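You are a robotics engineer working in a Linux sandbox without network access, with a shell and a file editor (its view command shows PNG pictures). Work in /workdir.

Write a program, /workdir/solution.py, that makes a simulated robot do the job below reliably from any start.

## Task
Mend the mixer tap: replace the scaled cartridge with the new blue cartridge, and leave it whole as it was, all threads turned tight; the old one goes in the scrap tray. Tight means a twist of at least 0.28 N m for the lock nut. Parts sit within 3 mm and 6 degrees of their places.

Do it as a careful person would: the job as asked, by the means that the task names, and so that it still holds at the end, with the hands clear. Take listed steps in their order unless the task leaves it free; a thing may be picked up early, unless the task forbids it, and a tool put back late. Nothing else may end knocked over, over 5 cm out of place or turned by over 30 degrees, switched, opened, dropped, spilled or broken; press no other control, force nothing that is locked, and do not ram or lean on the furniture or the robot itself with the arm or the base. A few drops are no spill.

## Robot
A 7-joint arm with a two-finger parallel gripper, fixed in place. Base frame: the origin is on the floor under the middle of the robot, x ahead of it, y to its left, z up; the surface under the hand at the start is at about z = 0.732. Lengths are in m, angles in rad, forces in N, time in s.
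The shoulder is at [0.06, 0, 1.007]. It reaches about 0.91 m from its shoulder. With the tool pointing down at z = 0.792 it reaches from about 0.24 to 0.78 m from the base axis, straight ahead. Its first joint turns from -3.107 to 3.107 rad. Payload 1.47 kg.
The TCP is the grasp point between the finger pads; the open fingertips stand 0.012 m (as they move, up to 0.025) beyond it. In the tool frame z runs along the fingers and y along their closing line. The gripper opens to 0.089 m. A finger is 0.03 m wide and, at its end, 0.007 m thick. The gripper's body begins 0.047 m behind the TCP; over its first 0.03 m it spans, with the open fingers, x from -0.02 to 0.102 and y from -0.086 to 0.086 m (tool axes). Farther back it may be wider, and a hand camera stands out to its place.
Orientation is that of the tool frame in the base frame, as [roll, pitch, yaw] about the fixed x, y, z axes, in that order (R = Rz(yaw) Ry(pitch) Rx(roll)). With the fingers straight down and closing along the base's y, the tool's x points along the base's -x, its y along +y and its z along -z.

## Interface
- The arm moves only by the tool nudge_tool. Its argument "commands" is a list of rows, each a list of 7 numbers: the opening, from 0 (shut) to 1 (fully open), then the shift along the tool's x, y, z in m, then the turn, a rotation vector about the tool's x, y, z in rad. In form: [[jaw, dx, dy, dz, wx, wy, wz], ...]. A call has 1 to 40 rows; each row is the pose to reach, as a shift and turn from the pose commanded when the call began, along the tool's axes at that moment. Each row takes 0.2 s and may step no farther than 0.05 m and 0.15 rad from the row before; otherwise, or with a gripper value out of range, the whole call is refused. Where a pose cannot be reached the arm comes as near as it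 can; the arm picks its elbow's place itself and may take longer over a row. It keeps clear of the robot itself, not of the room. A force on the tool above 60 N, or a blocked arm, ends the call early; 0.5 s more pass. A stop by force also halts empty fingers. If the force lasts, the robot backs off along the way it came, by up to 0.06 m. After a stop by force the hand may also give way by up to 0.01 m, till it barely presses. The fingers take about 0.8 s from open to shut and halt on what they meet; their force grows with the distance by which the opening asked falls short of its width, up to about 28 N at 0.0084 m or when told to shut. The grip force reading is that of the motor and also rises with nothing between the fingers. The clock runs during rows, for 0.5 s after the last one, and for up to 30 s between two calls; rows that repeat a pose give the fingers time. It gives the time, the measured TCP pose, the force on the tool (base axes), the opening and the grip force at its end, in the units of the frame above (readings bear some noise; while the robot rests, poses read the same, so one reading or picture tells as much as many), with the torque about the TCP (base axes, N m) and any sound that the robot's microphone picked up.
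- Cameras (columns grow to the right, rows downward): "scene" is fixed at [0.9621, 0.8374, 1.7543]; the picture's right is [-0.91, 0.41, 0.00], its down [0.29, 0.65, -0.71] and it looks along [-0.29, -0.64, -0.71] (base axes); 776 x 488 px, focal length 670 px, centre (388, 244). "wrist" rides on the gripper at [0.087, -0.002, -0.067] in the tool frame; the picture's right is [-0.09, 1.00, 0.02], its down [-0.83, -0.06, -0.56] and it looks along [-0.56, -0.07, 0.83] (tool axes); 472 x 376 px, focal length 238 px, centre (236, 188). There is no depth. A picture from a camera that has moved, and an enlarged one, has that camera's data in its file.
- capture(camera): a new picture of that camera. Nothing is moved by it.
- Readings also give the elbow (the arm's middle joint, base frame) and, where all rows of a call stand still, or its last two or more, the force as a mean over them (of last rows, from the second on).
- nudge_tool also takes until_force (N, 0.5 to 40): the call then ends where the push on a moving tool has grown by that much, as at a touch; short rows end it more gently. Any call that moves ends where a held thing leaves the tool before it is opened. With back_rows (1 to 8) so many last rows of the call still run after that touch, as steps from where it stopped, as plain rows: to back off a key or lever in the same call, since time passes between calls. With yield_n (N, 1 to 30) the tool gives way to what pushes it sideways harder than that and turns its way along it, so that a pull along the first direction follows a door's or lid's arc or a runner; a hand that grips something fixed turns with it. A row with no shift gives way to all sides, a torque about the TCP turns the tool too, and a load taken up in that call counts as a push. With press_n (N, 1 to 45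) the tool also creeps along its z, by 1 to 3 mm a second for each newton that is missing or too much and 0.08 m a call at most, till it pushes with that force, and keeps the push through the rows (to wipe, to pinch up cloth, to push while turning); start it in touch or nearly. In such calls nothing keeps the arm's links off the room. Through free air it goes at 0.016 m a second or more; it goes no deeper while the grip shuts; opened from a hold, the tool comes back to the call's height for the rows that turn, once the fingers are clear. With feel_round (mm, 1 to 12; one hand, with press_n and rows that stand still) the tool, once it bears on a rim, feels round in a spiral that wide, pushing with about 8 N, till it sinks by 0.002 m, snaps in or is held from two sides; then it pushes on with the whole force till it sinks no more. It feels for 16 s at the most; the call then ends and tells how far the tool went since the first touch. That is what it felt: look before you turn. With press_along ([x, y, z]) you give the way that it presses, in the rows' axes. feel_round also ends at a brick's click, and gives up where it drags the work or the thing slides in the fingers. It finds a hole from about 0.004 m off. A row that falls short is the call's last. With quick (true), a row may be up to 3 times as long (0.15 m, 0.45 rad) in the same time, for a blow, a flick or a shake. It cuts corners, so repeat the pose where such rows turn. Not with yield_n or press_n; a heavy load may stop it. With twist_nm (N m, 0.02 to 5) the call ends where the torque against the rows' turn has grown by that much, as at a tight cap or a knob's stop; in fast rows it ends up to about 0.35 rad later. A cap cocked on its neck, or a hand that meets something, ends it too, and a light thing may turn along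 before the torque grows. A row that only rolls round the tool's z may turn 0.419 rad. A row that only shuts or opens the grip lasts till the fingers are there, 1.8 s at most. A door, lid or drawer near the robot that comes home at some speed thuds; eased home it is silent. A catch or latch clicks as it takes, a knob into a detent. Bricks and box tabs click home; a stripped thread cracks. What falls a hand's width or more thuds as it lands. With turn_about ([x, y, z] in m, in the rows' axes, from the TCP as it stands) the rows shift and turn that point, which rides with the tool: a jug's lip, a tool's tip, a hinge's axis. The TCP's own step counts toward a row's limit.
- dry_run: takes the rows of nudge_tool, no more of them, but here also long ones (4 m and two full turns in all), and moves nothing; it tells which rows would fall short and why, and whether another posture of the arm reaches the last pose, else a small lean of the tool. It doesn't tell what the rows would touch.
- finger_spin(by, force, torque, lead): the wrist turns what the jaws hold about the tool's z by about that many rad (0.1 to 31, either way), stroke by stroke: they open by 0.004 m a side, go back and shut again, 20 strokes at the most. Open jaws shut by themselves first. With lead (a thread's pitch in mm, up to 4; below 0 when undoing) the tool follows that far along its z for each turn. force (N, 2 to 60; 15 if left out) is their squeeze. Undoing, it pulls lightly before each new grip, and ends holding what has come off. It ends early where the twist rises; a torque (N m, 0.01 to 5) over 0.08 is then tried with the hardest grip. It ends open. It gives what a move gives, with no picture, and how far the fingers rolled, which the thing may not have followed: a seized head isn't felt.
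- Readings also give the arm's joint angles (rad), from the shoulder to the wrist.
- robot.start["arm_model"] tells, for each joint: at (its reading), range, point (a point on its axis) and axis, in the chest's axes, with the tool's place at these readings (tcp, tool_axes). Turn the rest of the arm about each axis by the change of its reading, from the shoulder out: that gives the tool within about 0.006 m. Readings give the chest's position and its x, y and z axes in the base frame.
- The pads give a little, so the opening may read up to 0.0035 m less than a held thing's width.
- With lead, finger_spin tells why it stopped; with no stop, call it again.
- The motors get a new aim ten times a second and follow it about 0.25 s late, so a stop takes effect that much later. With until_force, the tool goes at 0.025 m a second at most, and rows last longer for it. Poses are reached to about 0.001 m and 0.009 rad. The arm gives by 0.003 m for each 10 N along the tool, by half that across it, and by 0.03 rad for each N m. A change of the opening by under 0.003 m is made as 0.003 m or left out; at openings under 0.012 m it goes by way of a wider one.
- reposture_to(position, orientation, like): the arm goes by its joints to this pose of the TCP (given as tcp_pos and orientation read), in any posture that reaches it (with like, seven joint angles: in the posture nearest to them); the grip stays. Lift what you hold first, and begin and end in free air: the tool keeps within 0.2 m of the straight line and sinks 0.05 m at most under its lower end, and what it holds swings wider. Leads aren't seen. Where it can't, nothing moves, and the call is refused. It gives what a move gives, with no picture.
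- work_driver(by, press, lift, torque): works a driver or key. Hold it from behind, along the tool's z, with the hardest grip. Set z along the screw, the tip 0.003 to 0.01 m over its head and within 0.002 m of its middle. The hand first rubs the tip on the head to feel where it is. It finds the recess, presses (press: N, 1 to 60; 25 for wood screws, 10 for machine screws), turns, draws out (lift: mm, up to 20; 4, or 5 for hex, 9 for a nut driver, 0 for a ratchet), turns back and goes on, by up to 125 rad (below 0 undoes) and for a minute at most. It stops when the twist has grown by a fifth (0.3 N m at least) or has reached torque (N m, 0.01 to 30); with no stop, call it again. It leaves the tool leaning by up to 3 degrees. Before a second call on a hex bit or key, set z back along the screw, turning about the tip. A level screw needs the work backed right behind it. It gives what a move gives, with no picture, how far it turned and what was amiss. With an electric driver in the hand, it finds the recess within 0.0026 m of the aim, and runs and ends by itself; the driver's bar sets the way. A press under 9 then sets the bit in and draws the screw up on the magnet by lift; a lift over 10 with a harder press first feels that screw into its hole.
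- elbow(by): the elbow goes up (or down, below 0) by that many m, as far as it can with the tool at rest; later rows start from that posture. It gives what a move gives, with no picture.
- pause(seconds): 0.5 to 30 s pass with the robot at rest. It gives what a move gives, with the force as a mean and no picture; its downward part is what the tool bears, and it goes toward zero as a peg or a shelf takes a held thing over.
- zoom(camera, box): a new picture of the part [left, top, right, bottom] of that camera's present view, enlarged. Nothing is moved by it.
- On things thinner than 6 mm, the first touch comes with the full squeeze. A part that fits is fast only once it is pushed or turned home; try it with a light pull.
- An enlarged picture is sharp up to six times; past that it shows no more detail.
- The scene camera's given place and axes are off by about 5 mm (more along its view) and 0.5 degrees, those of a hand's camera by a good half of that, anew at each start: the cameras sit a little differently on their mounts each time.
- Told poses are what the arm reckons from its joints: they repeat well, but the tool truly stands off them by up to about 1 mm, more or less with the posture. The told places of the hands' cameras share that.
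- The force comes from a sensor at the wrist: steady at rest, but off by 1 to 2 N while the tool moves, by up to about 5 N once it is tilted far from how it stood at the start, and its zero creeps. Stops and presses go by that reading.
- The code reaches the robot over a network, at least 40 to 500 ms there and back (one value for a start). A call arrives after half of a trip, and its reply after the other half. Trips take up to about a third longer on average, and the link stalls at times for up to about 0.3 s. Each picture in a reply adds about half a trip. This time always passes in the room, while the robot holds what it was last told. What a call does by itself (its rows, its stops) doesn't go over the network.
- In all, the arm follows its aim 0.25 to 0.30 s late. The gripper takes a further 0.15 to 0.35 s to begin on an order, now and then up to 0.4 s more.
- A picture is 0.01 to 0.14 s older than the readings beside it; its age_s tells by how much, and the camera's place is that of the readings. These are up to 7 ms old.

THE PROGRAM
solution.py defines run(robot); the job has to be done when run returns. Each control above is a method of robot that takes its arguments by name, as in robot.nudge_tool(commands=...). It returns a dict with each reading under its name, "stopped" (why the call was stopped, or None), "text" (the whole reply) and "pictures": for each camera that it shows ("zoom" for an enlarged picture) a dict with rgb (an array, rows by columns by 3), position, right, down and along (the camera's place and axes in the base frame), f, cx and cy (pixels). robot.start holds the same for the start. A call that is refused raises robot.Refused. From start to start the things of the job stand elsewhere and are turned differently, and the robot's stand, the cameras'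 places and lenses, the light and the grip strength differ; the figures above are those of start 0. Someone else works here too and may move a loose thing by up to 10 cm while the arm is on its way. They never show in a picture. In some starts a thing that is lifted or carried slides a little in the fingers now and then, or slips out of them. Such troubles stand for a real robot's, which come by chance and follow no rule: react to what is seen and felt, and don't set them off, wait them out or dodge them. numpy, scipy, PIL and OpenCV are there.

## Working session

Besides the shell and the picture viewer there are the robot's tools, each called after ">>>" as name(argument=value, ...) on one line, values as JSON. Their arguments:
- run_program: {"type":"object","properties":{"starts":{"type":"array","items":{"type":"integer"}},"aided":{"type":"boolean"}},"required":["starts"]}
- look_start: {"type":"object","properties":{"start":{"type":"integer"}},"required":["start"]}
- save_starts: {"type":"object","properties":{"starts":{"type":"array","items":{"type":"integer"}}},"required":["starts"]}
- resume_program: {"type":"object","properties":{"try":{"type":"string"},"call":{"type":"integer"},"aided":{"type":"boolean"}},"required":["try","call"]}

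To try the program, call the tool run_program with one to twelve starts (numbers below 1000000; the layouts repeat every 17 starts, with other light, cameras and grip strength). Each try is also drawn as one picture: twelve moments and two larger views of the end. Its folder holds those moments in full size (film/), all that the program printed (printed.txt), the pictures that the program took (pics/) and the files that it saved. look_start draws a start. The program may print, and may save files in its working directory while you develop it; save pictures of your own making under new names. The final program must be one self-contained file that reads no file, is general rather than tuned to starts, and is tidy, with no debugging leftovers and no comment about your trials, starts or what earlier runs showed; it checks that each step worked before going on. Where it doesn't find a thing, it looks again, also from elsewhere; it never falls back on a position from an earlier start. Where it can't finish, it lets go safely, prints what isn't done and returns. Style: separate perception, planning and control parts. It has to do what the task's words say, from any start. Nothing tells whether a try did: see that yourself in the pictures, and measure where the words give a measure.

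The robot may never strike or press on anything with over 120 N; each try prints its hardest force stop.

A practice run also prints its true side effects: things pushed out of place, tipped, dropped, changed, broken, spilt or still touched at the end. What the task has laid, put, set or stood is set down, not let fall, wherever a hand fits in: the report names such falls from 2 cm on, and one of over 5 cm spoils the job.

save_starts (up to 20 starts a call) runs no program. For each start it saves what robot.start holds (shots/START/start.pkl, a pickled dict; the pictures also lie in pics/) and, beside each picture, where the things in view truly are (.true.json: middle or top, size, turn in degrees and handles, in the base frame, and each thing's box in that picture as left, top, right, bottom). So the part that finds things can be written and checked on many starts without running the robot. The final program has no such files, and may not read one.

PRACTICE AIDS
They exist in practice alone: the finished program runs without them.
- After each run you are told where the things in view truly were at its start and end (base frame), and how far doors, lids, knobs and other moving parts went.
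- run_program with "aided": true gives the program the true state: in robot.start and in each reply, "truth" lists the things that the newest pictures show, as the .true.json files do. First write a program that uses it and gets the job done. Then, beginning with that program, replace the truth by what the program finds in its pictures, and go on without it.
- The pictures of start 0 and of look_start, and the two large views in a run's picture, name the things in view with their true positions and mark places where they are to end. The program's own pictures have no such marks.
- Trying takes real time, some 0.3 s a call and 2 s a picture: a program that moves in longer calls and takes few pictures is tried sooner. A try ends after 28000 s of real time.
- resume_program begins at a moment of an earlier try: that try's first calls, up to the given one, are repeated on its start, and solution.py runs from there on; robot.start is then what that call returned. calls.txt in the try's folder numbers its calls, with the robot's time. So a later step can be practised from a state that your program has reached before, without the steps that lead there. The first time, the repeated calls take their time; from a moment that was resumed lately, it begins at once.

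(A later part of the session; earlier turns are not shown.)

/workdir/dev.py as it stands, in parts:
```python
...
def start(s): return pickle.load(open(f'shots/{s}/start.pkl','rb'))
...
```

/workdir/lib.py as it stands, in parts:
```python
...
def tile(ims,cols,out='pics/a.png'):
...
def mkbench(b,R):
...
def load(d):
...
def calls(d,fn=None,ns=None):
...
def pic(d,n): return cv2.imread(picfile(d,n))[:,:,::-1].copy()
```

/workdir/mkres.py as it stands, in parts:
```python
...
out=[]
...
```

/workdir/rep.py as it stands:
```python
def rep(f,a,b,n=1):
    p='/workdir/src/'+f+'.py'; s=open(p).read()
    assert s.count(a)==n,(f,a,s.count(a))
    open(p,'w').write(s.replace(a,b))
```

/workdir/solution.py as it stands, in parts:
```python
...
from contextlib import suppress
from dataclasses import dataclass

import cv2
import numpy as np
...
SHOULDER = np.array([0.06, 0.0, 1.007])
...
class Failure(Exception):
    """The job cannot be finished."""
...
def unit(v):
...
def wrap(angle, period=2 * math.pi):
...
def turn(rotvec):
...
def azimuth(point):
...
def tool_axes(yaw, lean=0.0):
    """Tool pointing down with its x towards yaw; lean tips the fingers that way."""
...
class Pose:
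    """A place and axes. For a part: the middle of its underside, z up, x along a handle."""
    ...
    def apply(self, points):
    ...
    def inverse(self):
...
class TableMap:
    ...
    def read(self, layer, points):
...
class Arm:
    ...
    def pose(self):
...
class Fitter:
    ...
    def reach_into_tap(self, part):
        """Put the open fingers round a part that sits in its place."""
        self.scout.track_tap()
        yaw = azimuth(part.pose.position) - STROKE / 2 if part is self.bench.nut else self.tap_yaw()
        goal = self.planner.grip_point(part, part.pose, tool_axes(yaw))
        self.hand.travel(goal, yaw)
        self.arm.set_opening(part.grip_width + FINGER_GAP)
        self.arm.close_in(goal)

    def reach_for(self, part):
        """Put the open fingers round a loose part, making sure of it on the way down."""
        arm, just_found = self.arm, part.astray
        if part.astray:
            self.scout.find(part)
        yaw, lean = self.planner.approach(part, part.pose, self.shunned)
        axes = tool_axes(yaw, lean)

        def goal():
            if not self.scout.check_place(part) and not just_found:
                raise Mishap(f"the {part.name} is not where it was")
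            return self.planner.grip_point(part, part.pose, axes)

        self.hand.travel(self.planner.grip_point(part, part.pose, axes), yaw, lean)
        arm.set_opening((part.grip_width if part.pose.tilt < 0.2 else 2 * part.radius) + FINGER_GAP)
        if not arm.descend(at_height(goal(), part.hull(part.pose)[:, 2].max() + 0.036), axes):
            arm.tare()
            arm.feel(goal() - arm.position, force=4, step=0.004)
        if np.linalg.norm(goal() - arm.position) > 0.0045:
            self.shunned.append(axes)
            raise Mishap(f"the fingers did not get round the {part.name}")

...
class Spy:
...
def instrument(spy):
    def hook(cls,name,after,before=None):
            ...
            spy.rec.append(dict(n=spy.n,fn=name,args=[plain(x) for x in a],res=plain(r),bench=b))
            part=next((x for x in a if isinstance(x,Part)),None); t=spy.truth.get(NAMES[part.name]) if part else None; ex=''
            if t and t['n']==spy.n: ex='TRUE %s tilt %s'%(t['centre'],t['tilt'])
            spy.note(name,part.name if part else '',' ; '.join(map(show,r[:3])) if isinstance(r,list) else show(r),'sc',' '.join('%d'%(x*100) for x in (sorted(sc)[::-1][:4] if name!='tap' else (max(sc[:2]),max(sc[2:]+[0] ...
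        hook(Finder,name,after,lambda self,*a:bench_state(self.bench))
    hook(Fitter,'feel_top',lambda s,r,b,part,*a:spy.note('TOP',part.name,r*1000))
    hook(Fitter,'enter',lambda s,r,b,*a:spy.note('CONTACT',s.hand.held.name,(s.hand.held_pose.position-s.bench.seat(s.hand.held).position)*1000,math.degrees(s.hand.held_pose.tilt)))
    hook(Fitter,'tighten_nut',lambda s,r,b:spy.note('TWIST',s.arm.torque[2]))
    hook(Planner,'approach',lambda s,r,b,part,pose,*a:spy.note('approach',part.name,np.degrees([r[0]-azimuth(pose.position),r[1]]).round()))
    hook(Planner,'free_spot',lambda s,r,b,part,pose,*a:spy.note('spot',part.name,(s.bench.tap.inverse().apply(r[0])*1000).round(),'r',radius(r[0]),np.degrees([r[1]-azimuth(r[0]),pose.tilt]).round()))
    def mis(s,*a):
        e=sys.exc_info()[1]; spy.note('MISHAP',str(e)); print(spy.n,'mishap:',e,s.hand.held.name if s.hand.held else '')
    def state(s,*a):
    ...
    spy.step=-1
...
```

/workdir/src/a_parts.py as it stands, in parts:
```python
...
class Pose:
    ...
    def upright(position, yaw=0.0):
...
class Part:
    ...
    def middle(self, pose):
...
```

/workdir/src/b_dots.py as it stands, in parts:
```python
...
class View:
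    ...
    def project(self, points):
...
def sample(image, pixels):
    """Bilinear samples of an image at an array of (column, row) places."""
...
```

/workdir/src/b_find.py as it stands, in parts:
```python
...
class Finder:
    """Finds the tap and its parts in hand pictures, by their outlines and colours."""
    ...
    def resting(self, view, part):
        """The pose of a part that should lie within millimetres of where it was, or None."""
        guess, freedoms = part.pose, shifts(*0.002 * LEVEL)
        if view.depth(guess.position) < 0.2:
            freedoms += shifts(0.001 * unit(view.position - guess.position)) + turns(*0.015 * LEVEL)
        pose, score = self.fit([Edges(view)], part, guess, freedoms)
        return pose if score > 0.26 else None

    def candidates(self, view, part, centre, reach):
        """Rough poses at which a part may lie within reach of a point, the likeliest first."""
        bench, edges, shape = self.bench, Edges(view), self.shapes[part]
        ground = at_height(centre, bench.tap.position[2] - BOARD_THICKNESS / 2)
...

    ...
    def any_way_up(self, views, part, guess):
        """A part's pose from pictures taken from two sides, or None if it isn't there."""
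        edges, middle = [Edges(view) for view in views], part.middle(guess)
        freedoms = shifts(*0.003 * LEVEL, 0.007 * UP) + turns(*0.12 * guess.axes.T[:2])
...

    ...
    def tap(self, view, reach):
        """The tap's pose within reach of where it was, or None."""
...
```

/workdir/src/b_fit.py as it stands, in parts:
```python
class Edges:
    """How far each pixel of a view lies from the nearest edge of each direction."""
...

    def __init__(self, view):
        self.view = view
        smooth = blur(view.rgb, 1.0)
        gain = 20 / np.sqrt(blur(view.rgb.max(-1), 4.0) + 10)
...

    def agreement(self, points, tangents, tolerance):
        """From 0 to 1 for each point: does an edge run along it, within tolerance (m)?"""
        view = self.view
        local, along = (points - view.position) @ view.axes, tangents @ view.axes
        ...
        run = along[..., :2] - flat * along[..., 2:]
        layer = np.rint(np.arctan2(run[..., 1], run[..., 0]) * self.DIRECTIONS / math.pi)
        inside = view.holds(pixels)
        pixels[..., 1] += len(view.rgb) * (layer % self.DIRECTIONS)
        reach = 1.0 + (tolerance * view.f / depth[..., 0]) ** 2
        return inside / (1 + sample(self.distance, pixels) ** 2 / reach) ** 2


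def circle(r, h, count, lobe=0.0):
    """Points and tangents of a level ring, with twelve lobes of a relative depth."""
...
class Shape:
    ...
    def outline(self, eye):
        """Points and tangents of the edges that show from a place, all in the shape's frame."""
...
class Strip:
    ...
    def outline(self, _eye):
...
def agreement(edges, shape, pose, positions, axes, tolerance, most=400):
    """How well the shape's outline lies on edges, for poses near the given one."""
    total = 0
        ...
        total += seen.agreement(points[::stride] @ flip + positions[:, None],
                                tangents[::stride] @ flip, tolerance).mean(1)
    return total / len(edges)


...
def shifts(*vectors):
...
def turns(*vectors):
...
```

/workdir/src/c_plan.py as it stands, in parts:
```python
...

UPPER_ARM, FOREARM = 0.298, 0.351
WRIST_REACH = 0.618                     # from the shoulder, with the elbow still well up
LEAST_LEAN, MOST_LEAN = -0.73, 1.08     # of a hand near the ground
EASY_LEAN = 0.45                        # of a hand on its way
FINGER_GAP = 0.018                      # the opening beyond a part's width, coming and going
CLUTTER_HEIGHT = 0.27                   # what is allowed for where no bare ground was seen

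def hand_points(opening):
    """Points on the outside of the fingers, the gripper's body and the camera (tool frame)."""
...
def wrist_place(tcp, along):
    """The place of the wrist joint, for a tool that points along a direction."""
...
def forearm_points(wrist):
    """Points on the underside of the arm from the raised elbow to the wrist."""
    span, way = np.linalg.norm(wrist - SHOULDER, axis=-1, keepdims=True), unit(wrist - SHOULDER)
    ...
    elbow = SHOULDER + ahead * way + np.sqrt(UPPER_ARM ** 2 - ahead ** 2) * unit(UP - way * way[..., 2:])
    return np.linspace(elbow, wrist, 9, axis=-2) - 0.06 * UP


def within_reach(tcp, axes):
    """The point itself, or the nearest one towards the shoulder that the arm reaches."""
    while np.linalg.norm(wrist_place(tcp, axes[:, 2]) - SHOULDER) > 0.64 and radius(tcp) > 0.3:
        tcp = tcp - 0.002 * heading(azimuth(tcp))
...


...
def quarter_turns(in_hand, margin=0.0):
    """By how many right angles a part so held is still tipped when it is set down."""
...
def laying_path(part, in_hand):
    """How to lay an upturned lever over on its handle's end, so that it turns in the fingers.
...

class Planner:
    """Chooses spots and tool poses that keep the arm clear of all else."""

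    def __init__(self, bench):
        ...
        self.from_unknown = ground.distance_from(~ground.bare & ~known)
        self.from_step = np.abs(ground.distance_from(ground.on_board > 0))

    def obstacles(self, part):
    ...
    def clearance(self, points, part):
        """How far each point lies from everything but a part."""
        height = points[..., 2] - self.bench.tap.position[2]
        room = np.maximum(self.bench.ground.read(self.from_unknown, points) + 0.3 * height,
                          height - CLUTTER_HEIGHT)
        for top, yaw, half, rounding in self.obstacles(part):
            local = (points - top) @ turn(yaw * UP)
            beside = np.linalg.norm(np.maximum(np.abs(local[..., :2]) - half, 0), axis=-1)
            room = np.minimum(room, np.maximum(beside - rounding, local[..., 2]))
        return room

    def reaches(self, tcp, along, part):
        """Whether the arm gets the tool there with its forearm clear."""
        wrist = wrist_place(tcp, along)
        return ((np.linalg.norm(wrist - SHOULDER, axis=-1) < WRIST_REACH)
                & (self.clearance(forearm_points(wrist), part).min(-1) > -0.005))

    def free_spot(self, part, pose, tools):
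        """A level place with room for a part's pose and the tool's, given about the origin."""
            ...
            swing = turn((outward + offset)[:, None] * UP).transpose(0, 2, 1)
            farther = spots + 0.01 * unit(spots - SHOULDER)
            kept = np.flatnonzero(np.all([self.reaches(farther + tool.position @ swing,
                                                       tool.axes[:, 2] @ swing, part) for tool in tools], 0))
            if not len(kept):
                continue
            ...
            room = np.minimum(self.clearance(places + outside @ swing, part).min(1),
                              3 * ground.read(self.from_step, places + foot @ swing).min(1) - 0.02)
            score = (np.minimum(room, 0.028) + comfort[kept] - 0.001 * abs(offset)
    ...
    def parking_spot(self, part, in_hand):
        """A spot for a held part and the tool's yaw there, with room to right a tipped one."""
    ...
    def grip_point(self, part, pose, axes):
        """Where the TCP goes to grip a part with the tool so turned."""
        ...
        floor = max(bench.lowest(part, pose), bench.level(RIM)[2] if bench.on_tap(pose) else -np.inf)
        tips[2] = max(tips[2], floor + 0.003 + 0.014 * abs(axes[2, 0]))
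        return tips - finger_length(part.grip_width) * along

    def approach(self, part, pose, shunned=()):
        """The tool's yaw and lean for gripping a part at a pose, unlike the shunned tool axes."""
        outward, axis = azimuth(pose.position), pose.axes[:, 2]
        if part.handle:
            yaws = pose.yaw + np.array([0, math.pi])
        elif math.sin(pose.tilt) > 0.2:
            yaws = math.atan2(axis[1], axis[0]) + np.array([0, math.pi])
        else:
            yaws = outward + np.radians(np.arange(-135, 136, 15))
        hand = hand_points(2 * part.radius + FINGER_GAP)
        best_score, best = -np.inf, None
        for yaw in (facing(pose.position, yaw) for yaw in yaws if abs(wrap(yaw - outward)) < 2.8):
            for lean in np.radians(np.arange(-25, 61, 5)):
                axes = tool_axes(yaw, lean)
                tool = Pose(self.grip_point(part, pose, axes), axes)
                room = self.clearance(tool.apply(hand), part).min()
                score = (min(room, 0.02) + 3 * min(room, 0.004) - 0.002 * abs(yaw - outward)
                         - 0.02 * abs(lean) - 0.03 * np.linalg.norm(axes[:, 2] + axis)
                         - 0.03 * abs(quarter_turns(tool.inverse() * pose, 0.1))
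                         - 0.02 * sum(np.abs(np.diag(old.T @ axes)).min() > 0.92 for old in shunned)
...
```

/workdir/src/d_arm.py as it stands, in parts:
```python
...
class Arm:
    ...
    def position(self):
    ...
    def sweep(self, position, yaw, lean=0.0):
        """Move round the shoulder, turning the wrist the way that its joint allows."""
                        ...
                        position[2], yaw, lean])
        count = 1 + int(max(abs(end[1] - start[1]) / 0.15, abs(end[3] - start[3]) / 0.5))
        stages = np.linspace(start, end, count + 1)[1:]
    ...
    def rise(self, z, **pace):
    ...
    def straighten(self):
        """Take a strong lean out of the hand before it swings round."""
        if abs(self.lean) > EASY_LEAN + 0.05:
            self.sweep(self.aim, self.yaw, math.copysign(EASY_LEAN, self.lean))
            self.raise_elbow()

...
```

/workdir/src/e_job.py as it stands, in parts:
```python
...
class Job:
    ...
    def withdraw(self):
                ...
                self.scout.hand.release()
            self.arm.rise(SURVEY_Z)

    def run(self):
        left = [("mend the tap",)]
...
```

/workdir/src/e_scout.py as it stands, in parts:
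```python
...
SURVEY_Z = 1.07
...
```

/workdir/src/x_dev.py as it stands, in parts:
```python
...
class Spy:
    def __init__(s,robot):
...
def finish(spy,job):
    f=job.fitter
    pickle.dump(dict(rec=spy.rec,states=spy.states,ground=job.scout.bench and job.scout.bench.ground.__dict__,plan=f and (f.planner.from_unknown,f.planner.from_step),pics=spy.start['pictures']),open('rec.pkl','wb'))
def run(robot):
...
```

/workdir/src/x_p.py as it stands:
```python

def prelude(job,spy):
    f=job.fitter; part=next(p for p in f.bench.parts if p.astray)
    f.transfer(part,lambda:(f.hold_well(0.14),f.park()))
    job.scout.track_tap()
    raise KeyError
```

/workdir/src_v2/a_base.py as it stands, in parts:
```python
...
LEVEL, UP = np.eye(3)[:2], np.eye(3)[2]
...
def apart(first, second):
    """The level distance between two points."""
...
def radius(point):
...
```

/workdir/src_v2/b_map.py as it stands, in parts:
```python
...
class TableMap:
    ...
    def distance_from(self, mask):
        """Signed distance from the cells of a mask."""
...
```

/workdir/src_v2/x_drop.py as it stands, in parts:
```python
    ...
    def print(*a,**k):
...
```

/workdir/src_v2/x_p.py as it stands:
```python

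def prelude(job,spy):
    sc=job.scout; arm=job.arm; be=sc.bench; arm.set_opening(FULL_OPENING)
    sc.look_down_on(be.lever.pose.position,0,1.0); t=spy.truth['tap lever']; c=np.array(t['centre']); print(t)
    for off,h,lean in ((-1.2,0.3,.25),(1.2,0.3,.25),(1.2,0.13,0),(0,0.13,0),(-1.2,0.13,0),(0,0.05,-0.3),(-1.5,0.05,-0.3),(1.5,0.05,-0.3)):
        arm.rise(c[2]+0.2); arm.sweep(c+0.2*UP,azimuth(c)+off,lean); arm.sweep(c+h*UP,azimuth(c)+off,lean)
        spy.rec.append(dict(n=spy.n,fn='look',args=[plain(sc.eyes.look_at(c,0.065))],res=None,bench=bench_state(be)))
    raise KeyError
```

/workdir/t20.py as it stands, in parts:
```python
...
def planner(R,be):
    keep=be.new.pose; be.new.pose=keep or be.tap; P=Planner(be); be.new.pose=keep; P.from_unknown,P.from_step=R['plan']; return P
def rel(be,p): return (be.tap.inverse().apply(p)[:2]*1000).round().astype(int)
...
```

```bash
cd /workdir && cat > ed1.py <<'E'
from rep import rep
s=open('src/c_plan.py').read()
i=s.index('    def approach(self')
s=s[:i]+'''    def approach(self, part, pose, shunned=()):
        """The tool's yaw, lean and axes for gripping a part at a pose, unlike any shunned axes."""
        hand = hand_points(2 * part.radius + FINGER_GAP)
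        best_score, best = -np.inf, None
        for yaw, lean, roll, awkwardness in possible_grips(part, pose):
            axes = tool_axes(yaw, lean) @ turn([roll, 0, 0])
            tool = Pose(self.grip_point(part, pose, axes), axes)
            room = self.clearance(tool.apply(hand), part).min()
            score = (min(room, 0.02) + 3 * min(room, 0.004) - awkwardness
                     - 0.03 * np.linalg.norm(axes[:, 2] + pose.axes[:, 2])
                     - 0.03 * abs(quarter_turns(tool.inverse() * pose, 0.1))
                     - 0.02 * sum(np.abs(np.diag(old.T @ axes)).min() > 0.92 for old in shunned))
            for span, strain in ((EASY_REACH, 0.0), (FULL_REACH, 0.03)):
                if score - strain > best_score and self.reaches(tool.position, axes[:, 2], span, part):
                    best_score, best = score - strain, (yaw, lean, axes)
        if best is None:
            raise Failure(f"the place of the {part.name} is out of reach")
        return best
'''
open('src/c_plan.py','w').write(s)
rep('c_plan','''class Planner:''','''def possible_grips(part, pose):
    """Yaw, lean and sideways roll of the tool for gripping a part, and how awkward each is."""
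    outward, axis = azimuth(pose.position), pose.axes[:, 2]
    if part.handle:
        rolls = (0, -0.17, 0.17)
        yaws = [(pose.yaw + back * math.pi + aside, 0.012 * back + 0.06 * abs(aside))
                for back in (0, 1) for aside in (0, -0.5, 0.5)]
    elif math.sin(pose.tilt) > 0.2:
        rolls = (0, -0.2, 0.2, -0.38, 0.38) if abs(axis[2]) < 0.5 else (0, -0.17, 0.17)
        yaws = [(math.atan2(axis[1], axis[0]) + back * math.pi, 0.0) for back in (0, 1)]
    else:
        rolls = (0,)
        yaws = [(outward + offset, 0.0) for offset in np.radians(np.arange(-135, 136, 15))]
    for (yaw, awkwardness), lean, roll in product(yaws, np.radians(np.arange(-25, 61, 5)), rolls):
        offset = wrap(yaw - outward)
        if abs(offset) < 2.8:
            yield (outward + offset, lean, roll,
                   awkwardness + 0.002 * abs(offset) + 0.02 * abs(lean) + 0.12 * abs(roll))


class Planner:''')
rep('a_base','from dataclasses import dataclass\n','from dataclasses import dataclass\nfrom itertools import product\n')
rep('c_plan','WRIST_REACH = 0.618                     # from the shoulder, with the elbow still well up','EASY_REACH, FULL_REACH = 0.618, 0.64    # of the wrist, from the shoulder')
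rep('c_plan','> 0.64 and','> FULL_REACH and')
rep('c_plan','def reaches(self, tcp, along, part):','def reaches(self, tcp, along, span, part):')
rep('c_plan','< WRIST_REACH)','< span)')
rep('c_plan','''            farther = spots + 0.01 * unit(spots - SHOULDER)
            kept = np.flatnonzero(np.all([self.reaches(farther + tool.position @ swing,
                                                       tool.axes[:, 2] @ swing, part) for tool in tools], 0))
''','''            kept = np.flatnonzero(np.all([self.reaches(spots + tool.position @ swing, tool.axes[:, 2] @ swing,
                                                       EASY_REACH - 0.01, part) for tool in tools], 0))
''')
rep('c_plan','''floor + 0.003 + 0.014 * abs(axes[2, 0]))''','''floor + 0.003 + 0.014 * abs(axes[2, 0]) + (part.grip_width / 2 + 0.016) * abs(axes[2, 1]))''')
rep('e_job','''        yaw, lean = self.planner.approach(part, part.pose, self.shunned)
        axes = tool_axes(yaw, lean)
''','''        yaw, lean, axes = self.planner.approach(part, part.pose, self.shunned)
''')
rep('e_job','''(part.grip_width if part.pose.tilt < 0.2 else 2 * part.radius) + FINGER_GAP''','''part.grip_width + FINGER_GAP''')
rep('x_dev',"r[1]]).round()))\n    hook(Planner,'free","r[1],r[2][2,1]]).round()))\n    hook(Planner,'free")
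E
python3 ed1.py; cat > mk.sh <<'E'
python3 mkres.py "$@" >/dev/null; cat src/x_p.py >> solution.py
E
chmod +x mk.sh; ./mk.sh 036_start316:@92 036_start312:@95 036_start314:@107 036_start317:@63 036_start315:@104 036_start318:@151 036_start319:@269; python3 t20.py | head -5
```

```text
Traceback (most recent call last):
  File "/workdir/t20.py", line 15, in <module>
    y,l=P.approach(p,pose); out.append('%.0f/%.0f'%(math.degrees(y-azimuth(pose.position)),math.degrees(l)))
    ^^^
ValueError: too many values to unpack (expected 2)
```

>>> resume_program(try="036_start316", call=92, aided=true)

```text
start 316: the program ran to its end; ended at 493 s after 131 calls; force stops 0; side effects: none; picture: runs/039_start316/film.png
truly, at the start (base frame, m): blue cartridge middle [0.342, 0.667, 0.778], turned 169.0 degrees; cover dome middle [0.456, 0.48, 0.863], turned -153.0 degrees; tap lever middle [0.44, 0.51, 0.888], turned -153.0 degrees; scrap tray top [0.542, 0.291, 0.741], turned -32.0 degrees; mixer tap leaflet middle [0.229, 0.354, 0.86], turned 124.0 degrees; mixer tap middle [0.442, 0.508, 0.795], turned -153.0 degrees; green work board middle [0.457, 0.509, 0.732], turned 126.0 degrees
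truly, at the end (base frame, m): blue cartridge middle [0.342, 0.667, 0.778], turned 169.0 degrees; cover dome middle [0.456, 0.48, 0.863], turned -153.0 degrees; tap lever middle [0.606, 0.409, 0.75], turned 40.0 degrees; scaled cartridge middle [0.456, 0.48, 0.851], turned -153.0 degrees; scrap tray top [0.542, 0.291, 0.741], turned -32.0 degrees; mixer tap middle [0.442, 0.508, 0.795], turned -153.0 degrees; green work board middle [0.457, 0.509, 0.732], turned 126.0 degrees; scrap tray middle [0.542, 0.291, 0.748], turned -32.0 degrees; mixer tap leaflet middle [0.229, 0.354, 0.86], turned 124.0 degrees
118 mishap: the fingers did not get round the lever 
131 mishap: the fingers did not get round the lever 
137 mishap: the lever is not where it was 
prelude over
```

>>> resume_program(try="036_start318", call=151, aided=true)

```text
start 318: the program ran to its end; ended at 821 s after 241 calls; force stops 0; side effects: none; picture: runs/040_start318/film.png
truly, at the start (base frame, m): blue cartridge middle [0.046, 0.688, 0.791], turned 46.0 degrees; cover dome middle [0.274, 0.573, 0.878], turned -121.0 degrees; tap lever middle [0.244, 0.591, 0.904], turned -121.0 degrees; scrap tray top [0.459, 0.425, 0.753], turned 70.0 degrees; mixer tap leaflet middle [0.13, 0.394, 0.872], turned 145.0 degrees
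truly, at the end (base frame, m): blue cartridge middle [0.046, 0.688, 0.791], turned 46.0 degrees; lock nut middle [0.274, 0.573, 0.872], turned -22.0 degrees; cover dome middle [0.464, 0.23, 0.764], turned -128.0 degrees; tap lever middle [0.414, 0.589, 0.762], turned -147.0 degrees; scaled cartridge middle [0.274, 0.573, 0.865], turned -121.0 degrees; scrap tray top [0.489, 0.414, 0.753], turned 70.0 degrees; scrap tray middle [0.489, 0.414, 0.76], turned 70.0 degrees; mixer tap middle [0.246, 0.59, 0.808], turned -121.0 degrees; green work board middle [0.288, 0.604, 0.744], turned 147.0 degrees; face cloth middle [0.665, 0.189, 0.757], its own corners [[0.636, 0.14, 0.742], [0.562, 0.216, 0.758], [0.575, 0.273, 0.768], [0.733, 0.078, 0.742]], 29% lying open; mixer tap leaflet middle [0.13, 0.393, 0.872], turned 145.0 degrees
172 mishap: the dome was not gripped 
242 mishap: the dome is not where it was 
265 mishap: the fingers did not get round the dome 
289 mishap: the fingers did not get round the dome 
335 mishap: the dome was not gripped 
363 mishap: the dome was not gripped 
385 mishap: the dome was not gripped 
e "solution.py", line 1346, in look_down_on
    self.arm.sweep(polar(np.clip(radius(place), 0.42, 0.62), azimuth(place), SURVEY_Z),
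    ~~~~~~~~~~~~~~^^^^^^^^^^^^^^^^^^^^^^^^^^^^^^^^^^^^^^^^^^^^^^^^^^^^^^^^^^^^^^^^^^^^^
                   azimuth(place) + offset, 0.25)
                   ^^^^^^^^^^^^^^^^^^^^^^^^^^^^^^
  File "solution.py", line 1138, in sweep
    self.go([(within_reach(polar(*s[:3]), tool_axes(*s[3:])), tool_axes(*s[3:])) for s in stages])
    ~~~~~~~^^^^^^^^^^^^^^^^^^^^^^^^^^^^^^^^^^^^^^^^^^^^^^^^^^^^^^^^^^^^^^^^^^^^^^^^^^^^^^^^^^^^^^^
  File "solution.py", line 1126, in go
    raise Mishap("the arm was stopped on its way")
<run_path>.Mishap: the arm was stopped on its way
```

```bash
cd /workdir && cat > ev.py <<'E'
import sys,re
d=sys.argv[1]; a,b=(int(sys.argv[2]),int(sys.argv[3])) if len(sys.argv)>3 else (0,9999)
for l in open(f'runs/{d}/log.txt'):
    w=l.split(); n=int(w[1] if w[0]=='#' else w[0])
    if not a<=n<=b: continue
    if w[0]=='#':
        if w[2]=='STATE': continue
        s=' '.join(w[1:]); s=re.sub(r' ; .* sc',' sc',s); s=re.sub(r'(\d+)\.\d\b',r'\1',s); s=re.sub(r'sc (\d+)( \d+)*',r's\1',s)
        s=re.sub(r'TRUE \[(.*)\]',lambda m:'T '+' '.join('%.0f'%(float(x)*1000) for x in m[1].split(',')),s)
        for x,y in (('tilt ','t'),('yaw ','y'),('candidates','cand'),('any_way_up','any'),('resting','rest'),('in_hand','ih'),(' lever',''),(' dome',''),(' nut',''),(' cartridge','')): s=s.replace(x,y)
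        print(s)
    else:
        m=re.search(r' F (\[.*?\]) T .* w (\S+) e (\S+) ?(.*)',l)
        if m and (max(map(abs,eval(m[1])))>5 or 'reach' in m[4] and w[1]!='elbow' or 'block' in m[4] or float(m[3])<1.05 or 'grip<' in w[2]): print(n,' ','<'.join(w[2].split('<')[:2]),m[1],m[2],m[3],m[4][:50] if 'mean' not in m[4][:10] else '')
E
python3 ev.py 039_start316 100 999;  python3 ev.py 040_start318 150 300
```

```text
101 any None s39 T 520 622 749 t179
103 cand 448 538 800 t117 y-107 s51 T 520 622 749 t179
108 any 444 530 817 t96 y-80 s33 T 520 622 749 t179
108 approach [46. 50. 0.]
113 rest 445 529 817 t96 y-80 s48 T 520 622 749 t179
116 rest 444 530 817 t96 y-80 s48 T 520 622 749 t179
118 rest 444 527 818 t97 y-80 s50 T 521 623 749 t179
118 MISHAP the fingers did not get round the
120 approach [-134. -25. 0.]
126 rest 439 529 822 t101 y-85 s50 T 521 625 749 t179
129 rest 437 532 822 t104 y-88 s60 T 521 625 749 t179
131 rest 434 529 821 t104 y-89 s36 T 521 625 749 t179
131 MISHAP the fingers did not get round the
133 approach [36. 0. 0.]
137 rest None s25 T 521 626 749 t179
137 MISHAP the is not where it was
142 cand 316 444 785 t116 y-75 s55 T 521 626 749 t179
146 any None s18 T 521 626 749 t179
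150 any None s20 T 521 626 749 t179
154 any 537 596 761 t176 y119 s43 T 521 626 749 t179
154 approach [68. 55. 6.]
160 rest 537 597 761 t176 y119 s76 T 521 626 749 t179
163 rest 537 597 760 t177 y119 s77 T 521 626 749 t179
165 rest 537 597 760 t176 y119 s71 T 521 626 749 t179
166   set_opening<grip [0.9, 0.9, 2.2] 0.0436 1.074 
171 ih -3 0 10 t51 y-12 s72 T 522 626 990 t176
171 spot [ -9. -127. 0.] r 0.7374 [-112. 7.]
185 rest None s11 T 601 475 750 t0
189 cand 604 441 736 t2 y98 s61 T 601 475 750 t0
193 any 606 442 736 t0 y98 s50 T 601 475 750 t0
193 approach [59. 5. 0.]
197 rest 606 441 736 t0 y98 s75 T 601 475 750 t0
200 rest 605 441 736 t0 y98 s76 T 601 475 750 t0
202 rest 605 441 736 t0 y98 s74 T 601 475 750 t0
203   set_opening<grip [-0.7, -1.2, 0.7] 0.0439 1.1061 
208 ih -0 -0 28 t175 y-0 s67 T 0 473 928 t0
208 spot [-100. -94. 0.] r 0.6809 [-90. 0.]
210 ih -0 -0 28 t175 y-0 s69 T 606 408 926 t1
214 ih -0 -0 28 t175 y-0 s68 T 606 408 776 t1
218 rest 584 435 736 t0 y-49 s80 T 606 409 750 t0
223 tap 456 480 737 t0 y116 s46
156 cand 397 595 782 t88 y-47 s63 T 378 494 760 t180
160 any 412 606 779 t91 y-57 s36 T 378 494 760 t180
160 approach [-26. 30. 0.]
165 rest 415 604 779 t91 y-57 s27 T 378 494 760 t180
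168 rest 413 605 781 t85 y-54 s44 T 378 494 760 t180
170 rest 413 606 781 t82 y-53 s52 T 378 494 760 t180
171   set_opening<grip [0.2, -0.5, 0.3] 0.0 1.1999 
172   set_opening<grip [0.3, -0.3, 0.1] 0.0693 1.1999 
172 MISHAP the was not gripped
180 cand 405 620 756 t91 y-59 s65 T 378 494 760 t180
184 any None s43 T 378 494 760 t180
188 any 379 494 772 t179 y6 s57 T 378 494 760 t180
188 approach [45. 55. 0.]
193 rest 379 494 772 t179 y6 s56 T 378 494 760 t180
196 rest 379 494 771 t179 y6 s56 T 378 494 760 t180
198 rest 379 494 771 t180 y6 s55 T 378 494 760 t180
199   set_opening<grip [0.1, -0.2, -0.1] 0.0508 1.2209 
204 ih -1 0 9 t55 y93 s46 T 380 494 954 t180
204 spot [-339. 204. -10.] r 0.4569 [112. 90.]
211 ih -1 0 9 t54 y93 s46 T 459 223 965 t91
215 ih -1 0 9 t56 y93 s46 T 458 222 791 t90
219 ih -1 0 9 t55 y93 s48 T 458 223 791 t92
223 ih -2 0 9 t54 y93 s46 T 458 223 791 t90
227 rest None s24 T 464 230 764 t90
233 cand 434 354 810 t89 y-32 s63 T 464 230 764 t90
237 any 429 369 819 t83 y28 s36 T 464 230 764 t90
237 approach [12. 50. 0.]
242 rest None s19 T 464 230 764 t90
242 MISHAP the is not where it was
249 cand 330 333 768 t95 y53 s62 T 464 230 764 t90
253 any None s34 T 464 230 764 t90
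257 any 453 373 763 t79 y-10 s41 T 464 230 764 t90
257 approach [26. 45. 0.]
262 rest None s17 T 464 230 764 t90
264   feel<descend [0.1, 0.0, -0.4] 0.0689 1.288 the forearm leant on something, up to 68 N | harde
265 rest None s19 T 464 230 764 t90
265 MISHAP the fingers did not get round the
273 cand 499 400 773 t87 y40 s56 T 464 230 764 t90
277 any None s28 T 464 230 764 t90
281 any 453 373 758 t79 y-15 s41 T 464 230 764 t90
281 approach [26. 50. 0.]
286 rest None s17 T 464 230 764 t90
288   feel<descend [0.2, -0.1, -0.3] 0.0689 1.287 the forearm leant on something, up to 66 N | harde
289 rest None s19 T 464 230 764 t90
289 MISHAP the fingers did not get round the
297 cand 452 352 771 t104 y-24 s51 T 464 230 764 t90
```

```bash
cd /workdir && grep -E "^(259|260|263|264|266|267|39[0-9]) " runs/040_start318/log.txt | cut -c1-330; ls runs/040_start318/film; cat > t23.py <<'E'
from lib import *
from t20 import planner
d='040_start318'; R=load(d); be=mkbench(R['states'][0]['bench'],R); P=planner(R,be); g=be.ground
im=np.zeros(g.bare.shape+(3,),np.uint8); im[g.bare]=(160,120,80); im[(g.on_board>0)&g.bare]=(80,160,100)
im=cv2.resize(im,None,fx=1.6,fy=1.6); Q=lambda p:tuple(np.int32((p[:2]-g.corner)/g.CELL*1.6))
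tcp=np.array([.453,.373,.78]); ax=tool_axes(azimuth(tcp)+.45,.785); f=forearm_points(wrist_place(tcp,ax[:,2])); print(np.c_[f,P.clearance(f,be.dome)])
for p in [*f,tcp,SHOULDER]: cv2.circle(im,Q(p),3,(255,255,255),-1)
L=Pose.upright([.13,.394,0],math.radians(145)); cv2.polylines(im,[np.array([Q(L.apply([x*.21,y*.097,0])) for x,y in((1,1),(1,-1),(-1,-1),(-1,1))])],True,(255,0,0))
tile([im[::-1],pic(d,227),pic(d,265)],3)
E
python3 t23.py
```

```text
259 nudge sweep<travel<reach_for<take t 464.1 p [0.4439, 0.347, 0.9552] F [0.7, 0.2, -0.1] T [0.0, 0.07, 0.07] w 0.0889 e 1.304 
260 elbow raise_elbow<travel<reach_for<take t 465.0 p [0.4439, 0.3471, 0.9551] F [0.5, 0.0, -0.1] T [0.03, 0.04, 0.05] w 0.0889 e 1.304 out of reach, approached as far as the arm can: row 1
263 nudge descend<reach_for<take<transfer t 467.7 p [0.4439, 0.3471, 0.9551] F [0.8, 0.0, 0.0] T [0.0, 0.08, 0.08] w 0.0689 e 1.304 
264 nudge feel<descend<reach_for<take t 474.6 p [0.4474, 0.3417, 0.8499] F [0.1, 0.0, -0.4] T [0.06, -0.01, 0.02] w 0.0689 e 1.288 the forearm leant on something, up to 68 N | hardest press of base, trunk or arm so far: 67 N | stopped in row 26: the arm was blocked (forearm on something outside); the commanded pose is now the me
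266 nudge back_out<transfer<prelude t 476.1 p [0.4471, 0.3416, 0.8597] F [0.5, 0.2, -0.2] T [0.02, 0.04, 0.05] w 0.0689 e 1.29 hardest press of base, trunk or arm so far: 67 N
267 nudge rise<back_out<transfer<prelude t 478.3 p [0.4472, 0.3406, 0.9559] F [0.5, -0.1, 0.1] T [0.03, 0.05, 0.06] w 0.0689 e 1.304 hardest press of base, trunk or arm so far: 67 N
390 nudge sweep<straighten<look_down_on<find t 818.9 p [0.4955, 0.4366, 1.0702] F [0.4, -0.1, 0.3] T [0.01, 0.07, 0.04] w 0.0889 e 1.1529 out of reach, approached as far as the arm can: row 5 (row 5: the arm is stretched; short by 0.0 m and 0.087 r | hardest press of base, trunk or arm so far: 67 N
391 elbow raise_elbow<straighten<look_down_on<find t 820.0 p [0.4952, 0.4366, 1.0701] F [0.2, -0.6, 0.1] T [0.09, 0.02, 0.04] w 0.0889 e 1.157 out of reach, approached as far as the arm can: row 1 | hardest press of base, trunk or arm so far: 67 N
392 nudge sweep<look_down_on<find<reach_for t 820.9 p [0.4945, 0.4363, 1.0697] F [0.4, 0.1, 0.1] T [-0.01, 0.06, 0.04] w 0.0889 e 1.1481 out of reach, approached as far as the arm can: row 1 (row 1: the arm is stretched; short by 0.003 m and 0.122 | hardest press of base, trunk or arm so far: 67 N
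00_0s.png
01_24s.png
02_63s.png
03_87s.png
04_137s.png
05_181s.png
06_253s.png
07_321s.png
08_463s.png
09_582s.png
10_778s.png
11_821s.png
[[0.2072 0.1116 1.1808 0.1612]
 [0.2218 0.1227 1.1409 0.1213]
 [0.2363 0.1337 1.101  0.0814]
 [0.2509 0.1447 1.0611 0.0662]
 [0.2654 0.1557 1.0212 0.0721]
 [0.2799 0.1668 0.9813 0.0788]
 [0.2945 0.1778 0.9414 0.0846]
 [0.309  0.1888 0.9015 0.0906]
 [0.3236 0.1998 0.8616 0.0948]]
```

View /workdir/pics/a.png

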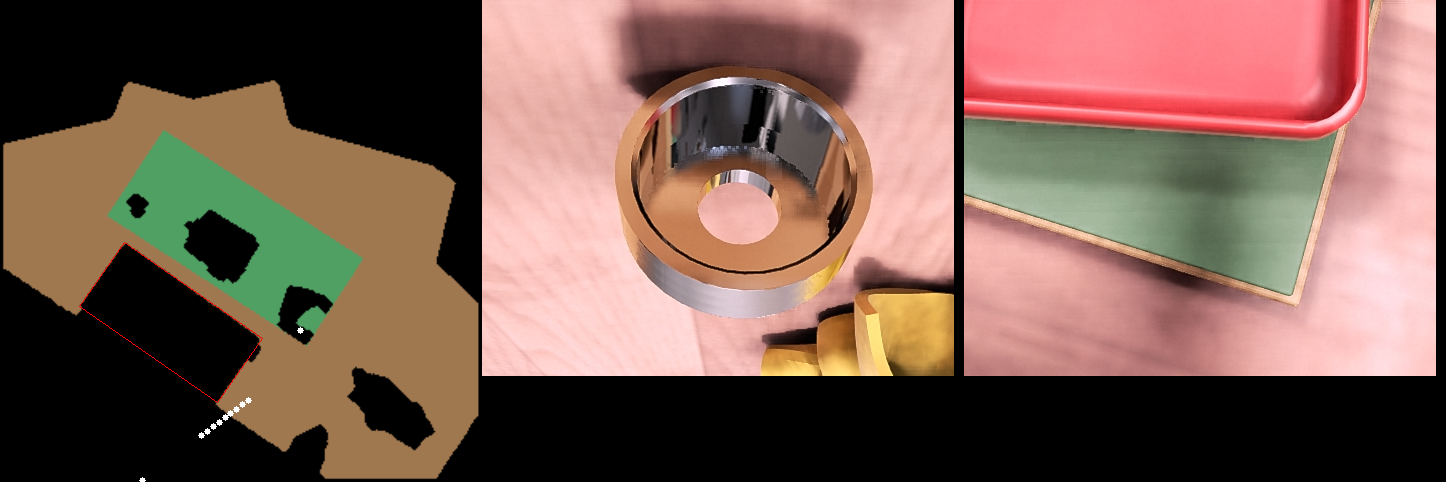

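```bash
cd /workdir && cat > t24.py <<'E'
from lib import *
import glob,re
def bins(e,sh,pose,nb=4):
    v=e.view; p,t=sh.outline(pose.inverse().apply(v.position)); P=pose.apply(p); T=t@pose.axes.T
    a=e.agreement(P,T,3e-4); r=v.project(P+1e-4*unit(T))-v.project(P); ang=np.arctan2(r[:,1],r[:,0])
    k=(ang%math.pi*nb/math.pi).astype(int)%nb
    return np.bincount(k,a,nb),np.bincount(k,None,nb)
def truths(d):
    T={}
    for l in open(f'runs/{d}/log.txt'):
        m=re.match(r'# (\d+) .*TRUE (\[.*\]) tilt (\d+)',l)
        if m: T[int(m[1])]=(np.array(eval(m[2])),int(m[3]))
    return T
if __name__=='__main__':
  for d in ['039_start316','040_start318','036_start319','036_start315','031_start200','032_start302']:
    T=truths(d)
    for n,be,a,r in calls(d,'any_way_up'):
        if r is None or n not in T: continue
        views,part,g=a; sh=Finder(be).shapes[part]; B=np.array([bins(Edges(v),sh,r) for v in views])
        m=B[:,0]/(B[:,1]+2); tot=B[:,0].sum(0)/(B[:,1].sum(0)+2)
        print(d[:3],n,part.name[:4],'OK ' if apart(T[n][0],part.middle(r))<(.04 if part.handle else .01) else 'BAD','t%.0f'%math.degrees(r.tilt),'%.2f'%(B[:,0].sum()/B[:,1].sum()),'gm %.2f min %.2f'%(np.exp(np.log(m+.01).mean()),m.min(1).mean()))
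E
python3 t24.py
```

```text
039 108 leve BAD t96 0.33 gm 0.13 min 0.02
039 154 leve OK  t176 0.44 gm 0.38 min 0.31
039 193 leve OK  t0 0.51 gm 0.44 min 0.43
040 160 dome BAD t91 0.37 gm 0.07 min 0.00
040 188 dome OK  t180 0.57 gm 0.57 min 0.52
040 237 dome BAD t83 0.42 gm 0.03 min 0.00
040 257 dome BAD t80 0.43 gm 0.07 min 0.00
040 281 dome BAD t79 0.46 gm 0.05 min 0.00
040 324 dome BAD t81 0.46 gm 0.04 min 0.00
040 353 dome BAD t82 0.42 gm 0.05 min 0.02
040 373 dome BAD t84 0.43 gm 0.07 min 0.00
036 40 new  OK  t1 0.58 gm 0.57 min 0.42
036 75 leve OK  t2 0.54 gm 0.50 min 0.40
036 101 leve OK  t3 0.50 gm 0.47 min 0.36
036 226 nut OK  t1 0.55 gm 0.53 min 0.44
036 277 nut OK  t1 0.52 gm 0.51 min 0.46
036 295 nut OK  t4 0.53 gm 0.51 min 0.44
036 338 nut OK  t1 0.55 gm 0.53 min 0.45
036 39 new  OK  t0 0.72 gm 0.71 min 0.66
036 75 leve OK  t1 0.62 gm 0.61 min 0.46
036 112 dome OK  t179 0.45 gm 0.45 min 0.39
036 141 dome OK  t178 0.44 gm 0.44 min 0.39
031 39 new  OK  t0 0.56 gm 0.51 min 0.44
031 175 nut OK  t2 0.64 gm 0.62 min 0.54
031 290 new  OK  t0 0.72 gm 0.72 min 0.69
032 39 new  OK  t0 0.70 gm 0.69 min 0.63
032 302 nut OK  t1 0.61 gm 0.59 min 0.51
```

```bash
cd /workdir && cat > ed1.py <<'E'
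from rep import rep
rep('b_fit','''    def __init__(self, view):
        self.view = view
''','''    def __init__(self, view, all_round=False):
        self.view, self.all_round = view, all_round
''')
rep('b_fit','''        """From 0 to 1 for each point: does an edge run along it, within tolerance (m)?"""
''','''        """The share of the points that an edge runs along, within tolerance (m).

        With all_round, every direction has to be met, so that a straight edge counts for little.
        """
''')
rep('b_fit','''self.DIRECTIONS / math.pi)
        inside''','''self.DIRECTIONS / math.pi) % self.DIRECTIONS
        inside''')
rep('b_fit','''(layer % self.DIRECTIONS)''','layer')
rep('b_fit','''        return inside / (1 + sample(self.distance, pixels) ** 2 / reach) ** 2
''','''        met = inside / (1 + sample(self.distance, pixels) ** 2 / reach) ** 2
        if not self.all_round:
            return met.mean(-1)
        quarter = np.int8(layer) * 4 // self.DIRECTIONS
        return np.prod([np.average(met, -1, (quarter == k) + 0.02) for k in range(4)], 0) ** 0.25
''')
rep('b_fit','tolerance).mean(1)','tolerance)')
rep('b_find','self.bench, Edges(view), self.shapes[part]','self.bench, Edges(view, all_round=True), self.shapes[part]')
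rep('b_find','[Edges(view) for view in views]','[Edges(view, all_round=True) for view in views]')
rep('b_find','''        guess, freedoms = part.pose, shifts(*0.002 * LEVEL)
''','''        guess, freedoms = part.pose, shifts(*0.002 * LEVEL)
        if math.sin(guess.tilt) > 0.7:
            freedoms += shifts(0.007 * np.cross(UP, guess.axes[:, 2])) + turns(0.05 * UP)
''')
rep('c_plan','''        self.from_step = np.abs(ground.distance_from(ground.on_board > 0))
''','''        self.from_board = ground.distance_from(ground.on_board > 0)
''')
rep('c_plan','''        """How far each point lies from everything but a part."""
        height = points[..., 2] - self.bench.tap.position[2]
        room = np.maximum(self.bench.ground.read(self.from_unknown, points) + 0.3 * height,
                          height - CLUTTER_HEIGHT)
''','''        """How far each point lies from everything but a part.

        Wherever no bare ground was seen, something tall may stand that leans away from the board.
        """
        ground, height = self.bench.ground, points[..., 2] - self.bench.tap.position[2]
        room = np.max([ground.read(self.from_unknown, points), height - CLUTTER_HEIGHT,
                       0.5 * height - np.maximum(ground.read(self.from_board, points), 0)], 0)
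''')
rep('c_plan','CLUTTER_HEIGHT = 0.27                   # what is allowed for where no bare ground was seen','CLUTTER_HEIGHT = 0.265')
rep('c_plan','3 * ground.read(self.from_step, places + foot @ swing).min(1)','3 * abs(ground.read(self.from_board, places + foot @ swing)).min(1)')
rep('c_plan','''Points on the underside of the arm from''','Points in the arm from')
rep('c_plan','axis=-2) - 0.06 * UP','axis=-2) + 0.02 * UP')
rep('c_plan','.min(-1) > -0.005))','.min(-1) > ARM_RADIUS))')
rep('c_plan','UPPER_ARM, FOREARM = 0.298, 0.351','UPPER_ARM, FOREARM, ARM_RADIUS = 0.298, 0.351, 0.078')
rep('c_plan','''            score = (min(room, 0.02)''','''            if room < -0.015:
                continue
            score = (min(room, 0.02)''')
rep('x_dev','f.planner.from_step','f.planner.from_board')
rep('d_arm','''        if abs(self.lean) > EASY_LEAN + 0.05:
            self.sweep(self.aim, self.yaw, math.copysign(EASY_LEAN, self.lean))
''','''        if abs(self.lean) > EASY_LEAN + 0.05:
            self.sweep(self.aim, self.yaw, math.copysign(EASY_LEAN, self.lean))
''')
rep('d_arm','abs(end[3] - start[3]) / 0.5))','*abs(end - start)[3:] / 0.3))')
rep('e_scout','''        self.arm.rise(SURVEY_Z)
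        self.arm.straighten()
''','''        self.arm.rise(SURVEY_Z)
        self.arm.straighten()
''')
E
python3 ed1.py; sed -i 's/job.fitter.planner.from_unknown,job.fitter.planner.from_step=S\[.plan.\]/job.fitter.planner.from_unknown=S["plan"][0]/' mkres.py; sed -i "s/P.from_unknown,P.from_step=R\['plan'\]/P.from_unknown=R['plan'][0]/; s/y,l=P.app/y,l,_=P.app/" t20.py; grep -E "^(38[0-9]) " runs/040_start318/log.txt | cut -c1-200; grep "approach" runs/040_start318/log.txt | tail -1; python3 t20.py
cat > t25.py <<'E'
from lib import *
from t20 import planner,rel
import glob,time
for d in sorted(glob.glob('runs/03[12]*')):
    d=d[5:]; R=load(d); be=mkbench(next(s for s in R['states'] if s['step']==3)['bench'],R); P=planner(R,be); out=[]; t0=time.time()
    for p,tilt,lean in ((be.dome,math.pi,0),(be.dome,math.pi,.96),(be.new,math.pi/2,0.3),(be.new,-math.pi/2,0),(be.lever,math.pi,0),(be.lever,math.pi,.96)):
        pose=Pose(np.array([.3,0,.76]),tool_axes(0,tilt)@turn([math.pi,0,0])@turn([0,0,math.pi])); ax=tool_axes(0,lean); ih=Pose(P.grip_point(p,pose,ax),ax).inverse()*pose
        try:
            if p.handle and quarter_turns(ih)%2: a,b=laying_path(p,ih); s,y=P.free_spot(p,a,b[::3])
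            else: s,y=P.parking_spot(p,ih)
            out.append('q%d d%.2f r%.2f o%.0f;'%(quarter_turns(ih),apart(s,be.tap.position),radius(s),math.degrees(y-azimuth(s))))
        except Failure: out.append('NONE;')
    print(d[9:],' '.join(out),'%.1fs'%(time.time()-t0))
E
python3 t25.py
```

```text
380 nudge feel<descend<reach_for<take t 801.8 p [0.4942, 0.4373, 0.871] F [0.5, -0.4, 0.4] T [0.02, 0.05, 0.09] w 0.0683 e 1.2128 hardest press of base, trunk or arm so far: 67 N
381 zoom look_at<check_place<goal<reach_for t None p None F None T None w None e 0 
382 nudge feel<reach_for<take<transfer t 805.6 p [0.4951, 0.4371, 0.8191] F [1.0, -0.6, 0.3] T [0.04, 0.08, 0.16] w 0.0683 e 1.1809 hardest press of base, trunk or arm so far: 67 N
383 zoom look_at<check_place<goal<reach_for t None p None F None T None w None e 0 
384 nudge set_opening<grip<take<transfer t 808.3 p [0.4947, 0.4371, 0.8187] F [0.7, -0.4, 0.4] T [0.01, 0.07, 0.11] w 0.0 e 1.1809 hardest press of base, trunk or arm so far: 67 N
385 nudge set_opening<grip<take<transfer t 810.1 p [0.4947, 0.4371, 0.8187] F [0.6, -0.5, 0.3] T [0.02, 0.05, 0.1] w 0.0689 e 1.1809 hardest press of base, trunk or arm so far: 67 N
386 nudge back_out<transfer<prelude t 811.2 p [0.495, 0.437, 0.8286] F [0.1, -0.3, -0.1] T [0.07, 0.0, 0.04] w 0.0689 e 1.1871 hardest press of base, trunk or arm so far: 67 N
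387 nudge rise<back_out<transfer<prelude t 814.1 p [0.4944, 0.4373, 0.9554] F [0.6, -0.5, 0.3] T [0.03, 0.05, 0.1] w 0.0689 e 1.247 hardest press of base, trunk or arm so far: 67 N
388 nudge set_opening<find<reach_for<take t 815.6 p [0.4946, 0.4371, 0.9551] F [0.2, -0.7, 0.0] T [0.08, 0.02, 0.08] w 0.0889 e 1.247 hardest press of base, trunk or arm so far: 67 N
389 nudge rise<look_down_on<find<reach_for t 817.1 p [0.4947, 0.4361, 1.0696] F [0.0, -0.2, 0.7] T [-0.03, 0.03, 0.04] w 0.0889 e 1.2702 hardest press of base, trunk or arm so far: 67 N
392 nudge sweep<look_down_on<find<reach_for t 820.9 p [0.4945, 0.4363, 1.0697] F [0.4, 0.1, 0.1] T [-0.01, 0.06, 0.04] w 0.0889 e 1.1481 out of reach, approached as far as the arm can: row 1 (row 1: the arm is stretched; short by 0.003 m and 0.122 | hardest press of base, trunk or arm so far: 67 N
0 [-121  -43] r0.66 o-90 [-27 118] r0.48 o-22 [282  21] r0.61 o-22 0/0 0/0 0/0 -30/0 -90/0 1.1s 1.0s
0 q2 d0.36 r0.67 o-68; NONE; q1 d0.39 r0.66 o-68; q-1 d0.38 r0.42 o45; q2 d0.35 r0.67 o-68; q1 d0.10 r0.69 o-112; 2.1s
200 NONE; NONE; NONE; NONE; NONE; NONE; 1.8s
202 q2 d0.14 r0.67 o68; NONE; q1 d0.31 r0.70 o-45; q-1 d0.31 r0.70 o135; q2 d0.16 r0.65 o68; q1 d0.13 r0.67 o-112; 2.1s
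205 NONE; NONE; NONE; NONE; NONE; q1 d0.43 r0.43 o45; 2.3s
208 q2 d0.39 r0.67 o0; NONE; q1 d0.40 r0.69 o0; q-1 d0.40 r0.44 o45; q2 d0.14 r0.68 o68; q1 d0.11 r0.70 o-112; 2.0s
211 NONE; NONE; NONE; NONE; NONE; q1 d0.44 r0.43 o45; 2.6s
300 q2 d0.21 r0.52 o-112; NONE; q1 d0.17 r0.59 o-90; q-1 d0.17 r0.59 o90; q2 d0.28 r0.66 o-68; q1 d0.15 r0.51 o68; 2.5s
301 NONE; NONE; NONE; NONE; NONE; NONE; 1.5s
302 NONE; NONE; NONE; NONE; NONE; NONE; 1.7s
303 NONE; NONE; NONE; NONE; NONE; q1 d0.43 r0.43 o45; 2.3s
304 q2 d0.38 r0.64 o-68; NONE; q1 d0.17 r0.70 o68; q-1 d0.40 r0.61 o90; q2 d0.15 r0.66 o68; q1 d0.13 r0.67 o-112; 2.3s
305 NONE; NONE; NONE; NONE; NONE; NONE; 1.7s
306 q2 d0.37 r0.66 o-68; NONE; q1 d0.38 r0.42 o-135; q-1 d0.38 r0.42 o45; q2 d0.36 r0.67 o-68; q1 d0.10 r0.69 o-112; 1.8s
307 NONE; NONE; NONE; NONE; NONE; NONE; 2.1s
309 q2 d0.33 r0.67 o-68; NONE; q1 d0.33 r0.61 o68; q-1 d0.33 r0.61 o-112; q2 d0.33 r0.67 o-68; q1 d0.47 r0.57 o-90; 2.3s
310 q2 d0.39 r0.67 o0; NONE; q1 d0.39 r0.69 o0; q-1 d0.40 r0.43 o45; q2 d0.15 r0.65 o68; q1 d0.14 r0.70 o-112; 2.4s
311 NONE; NONE; NONE; NONE; NONE; NONE; 2.1sTraceback (most recent call last):
  File "/workdir/t20.py", line 11, in <module>
    s,y=P.parking_spot(p,ih); p.pose=holding_pose(p,ih,s,y)*ih
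        ~~~~~~~~~~~~~~^^^^^^
  File "c_plan.py", line 204, in parking_spot
  File "c_plan.py", line 192, in free_spot
lib.Failure: there is no free spot for the nut
```

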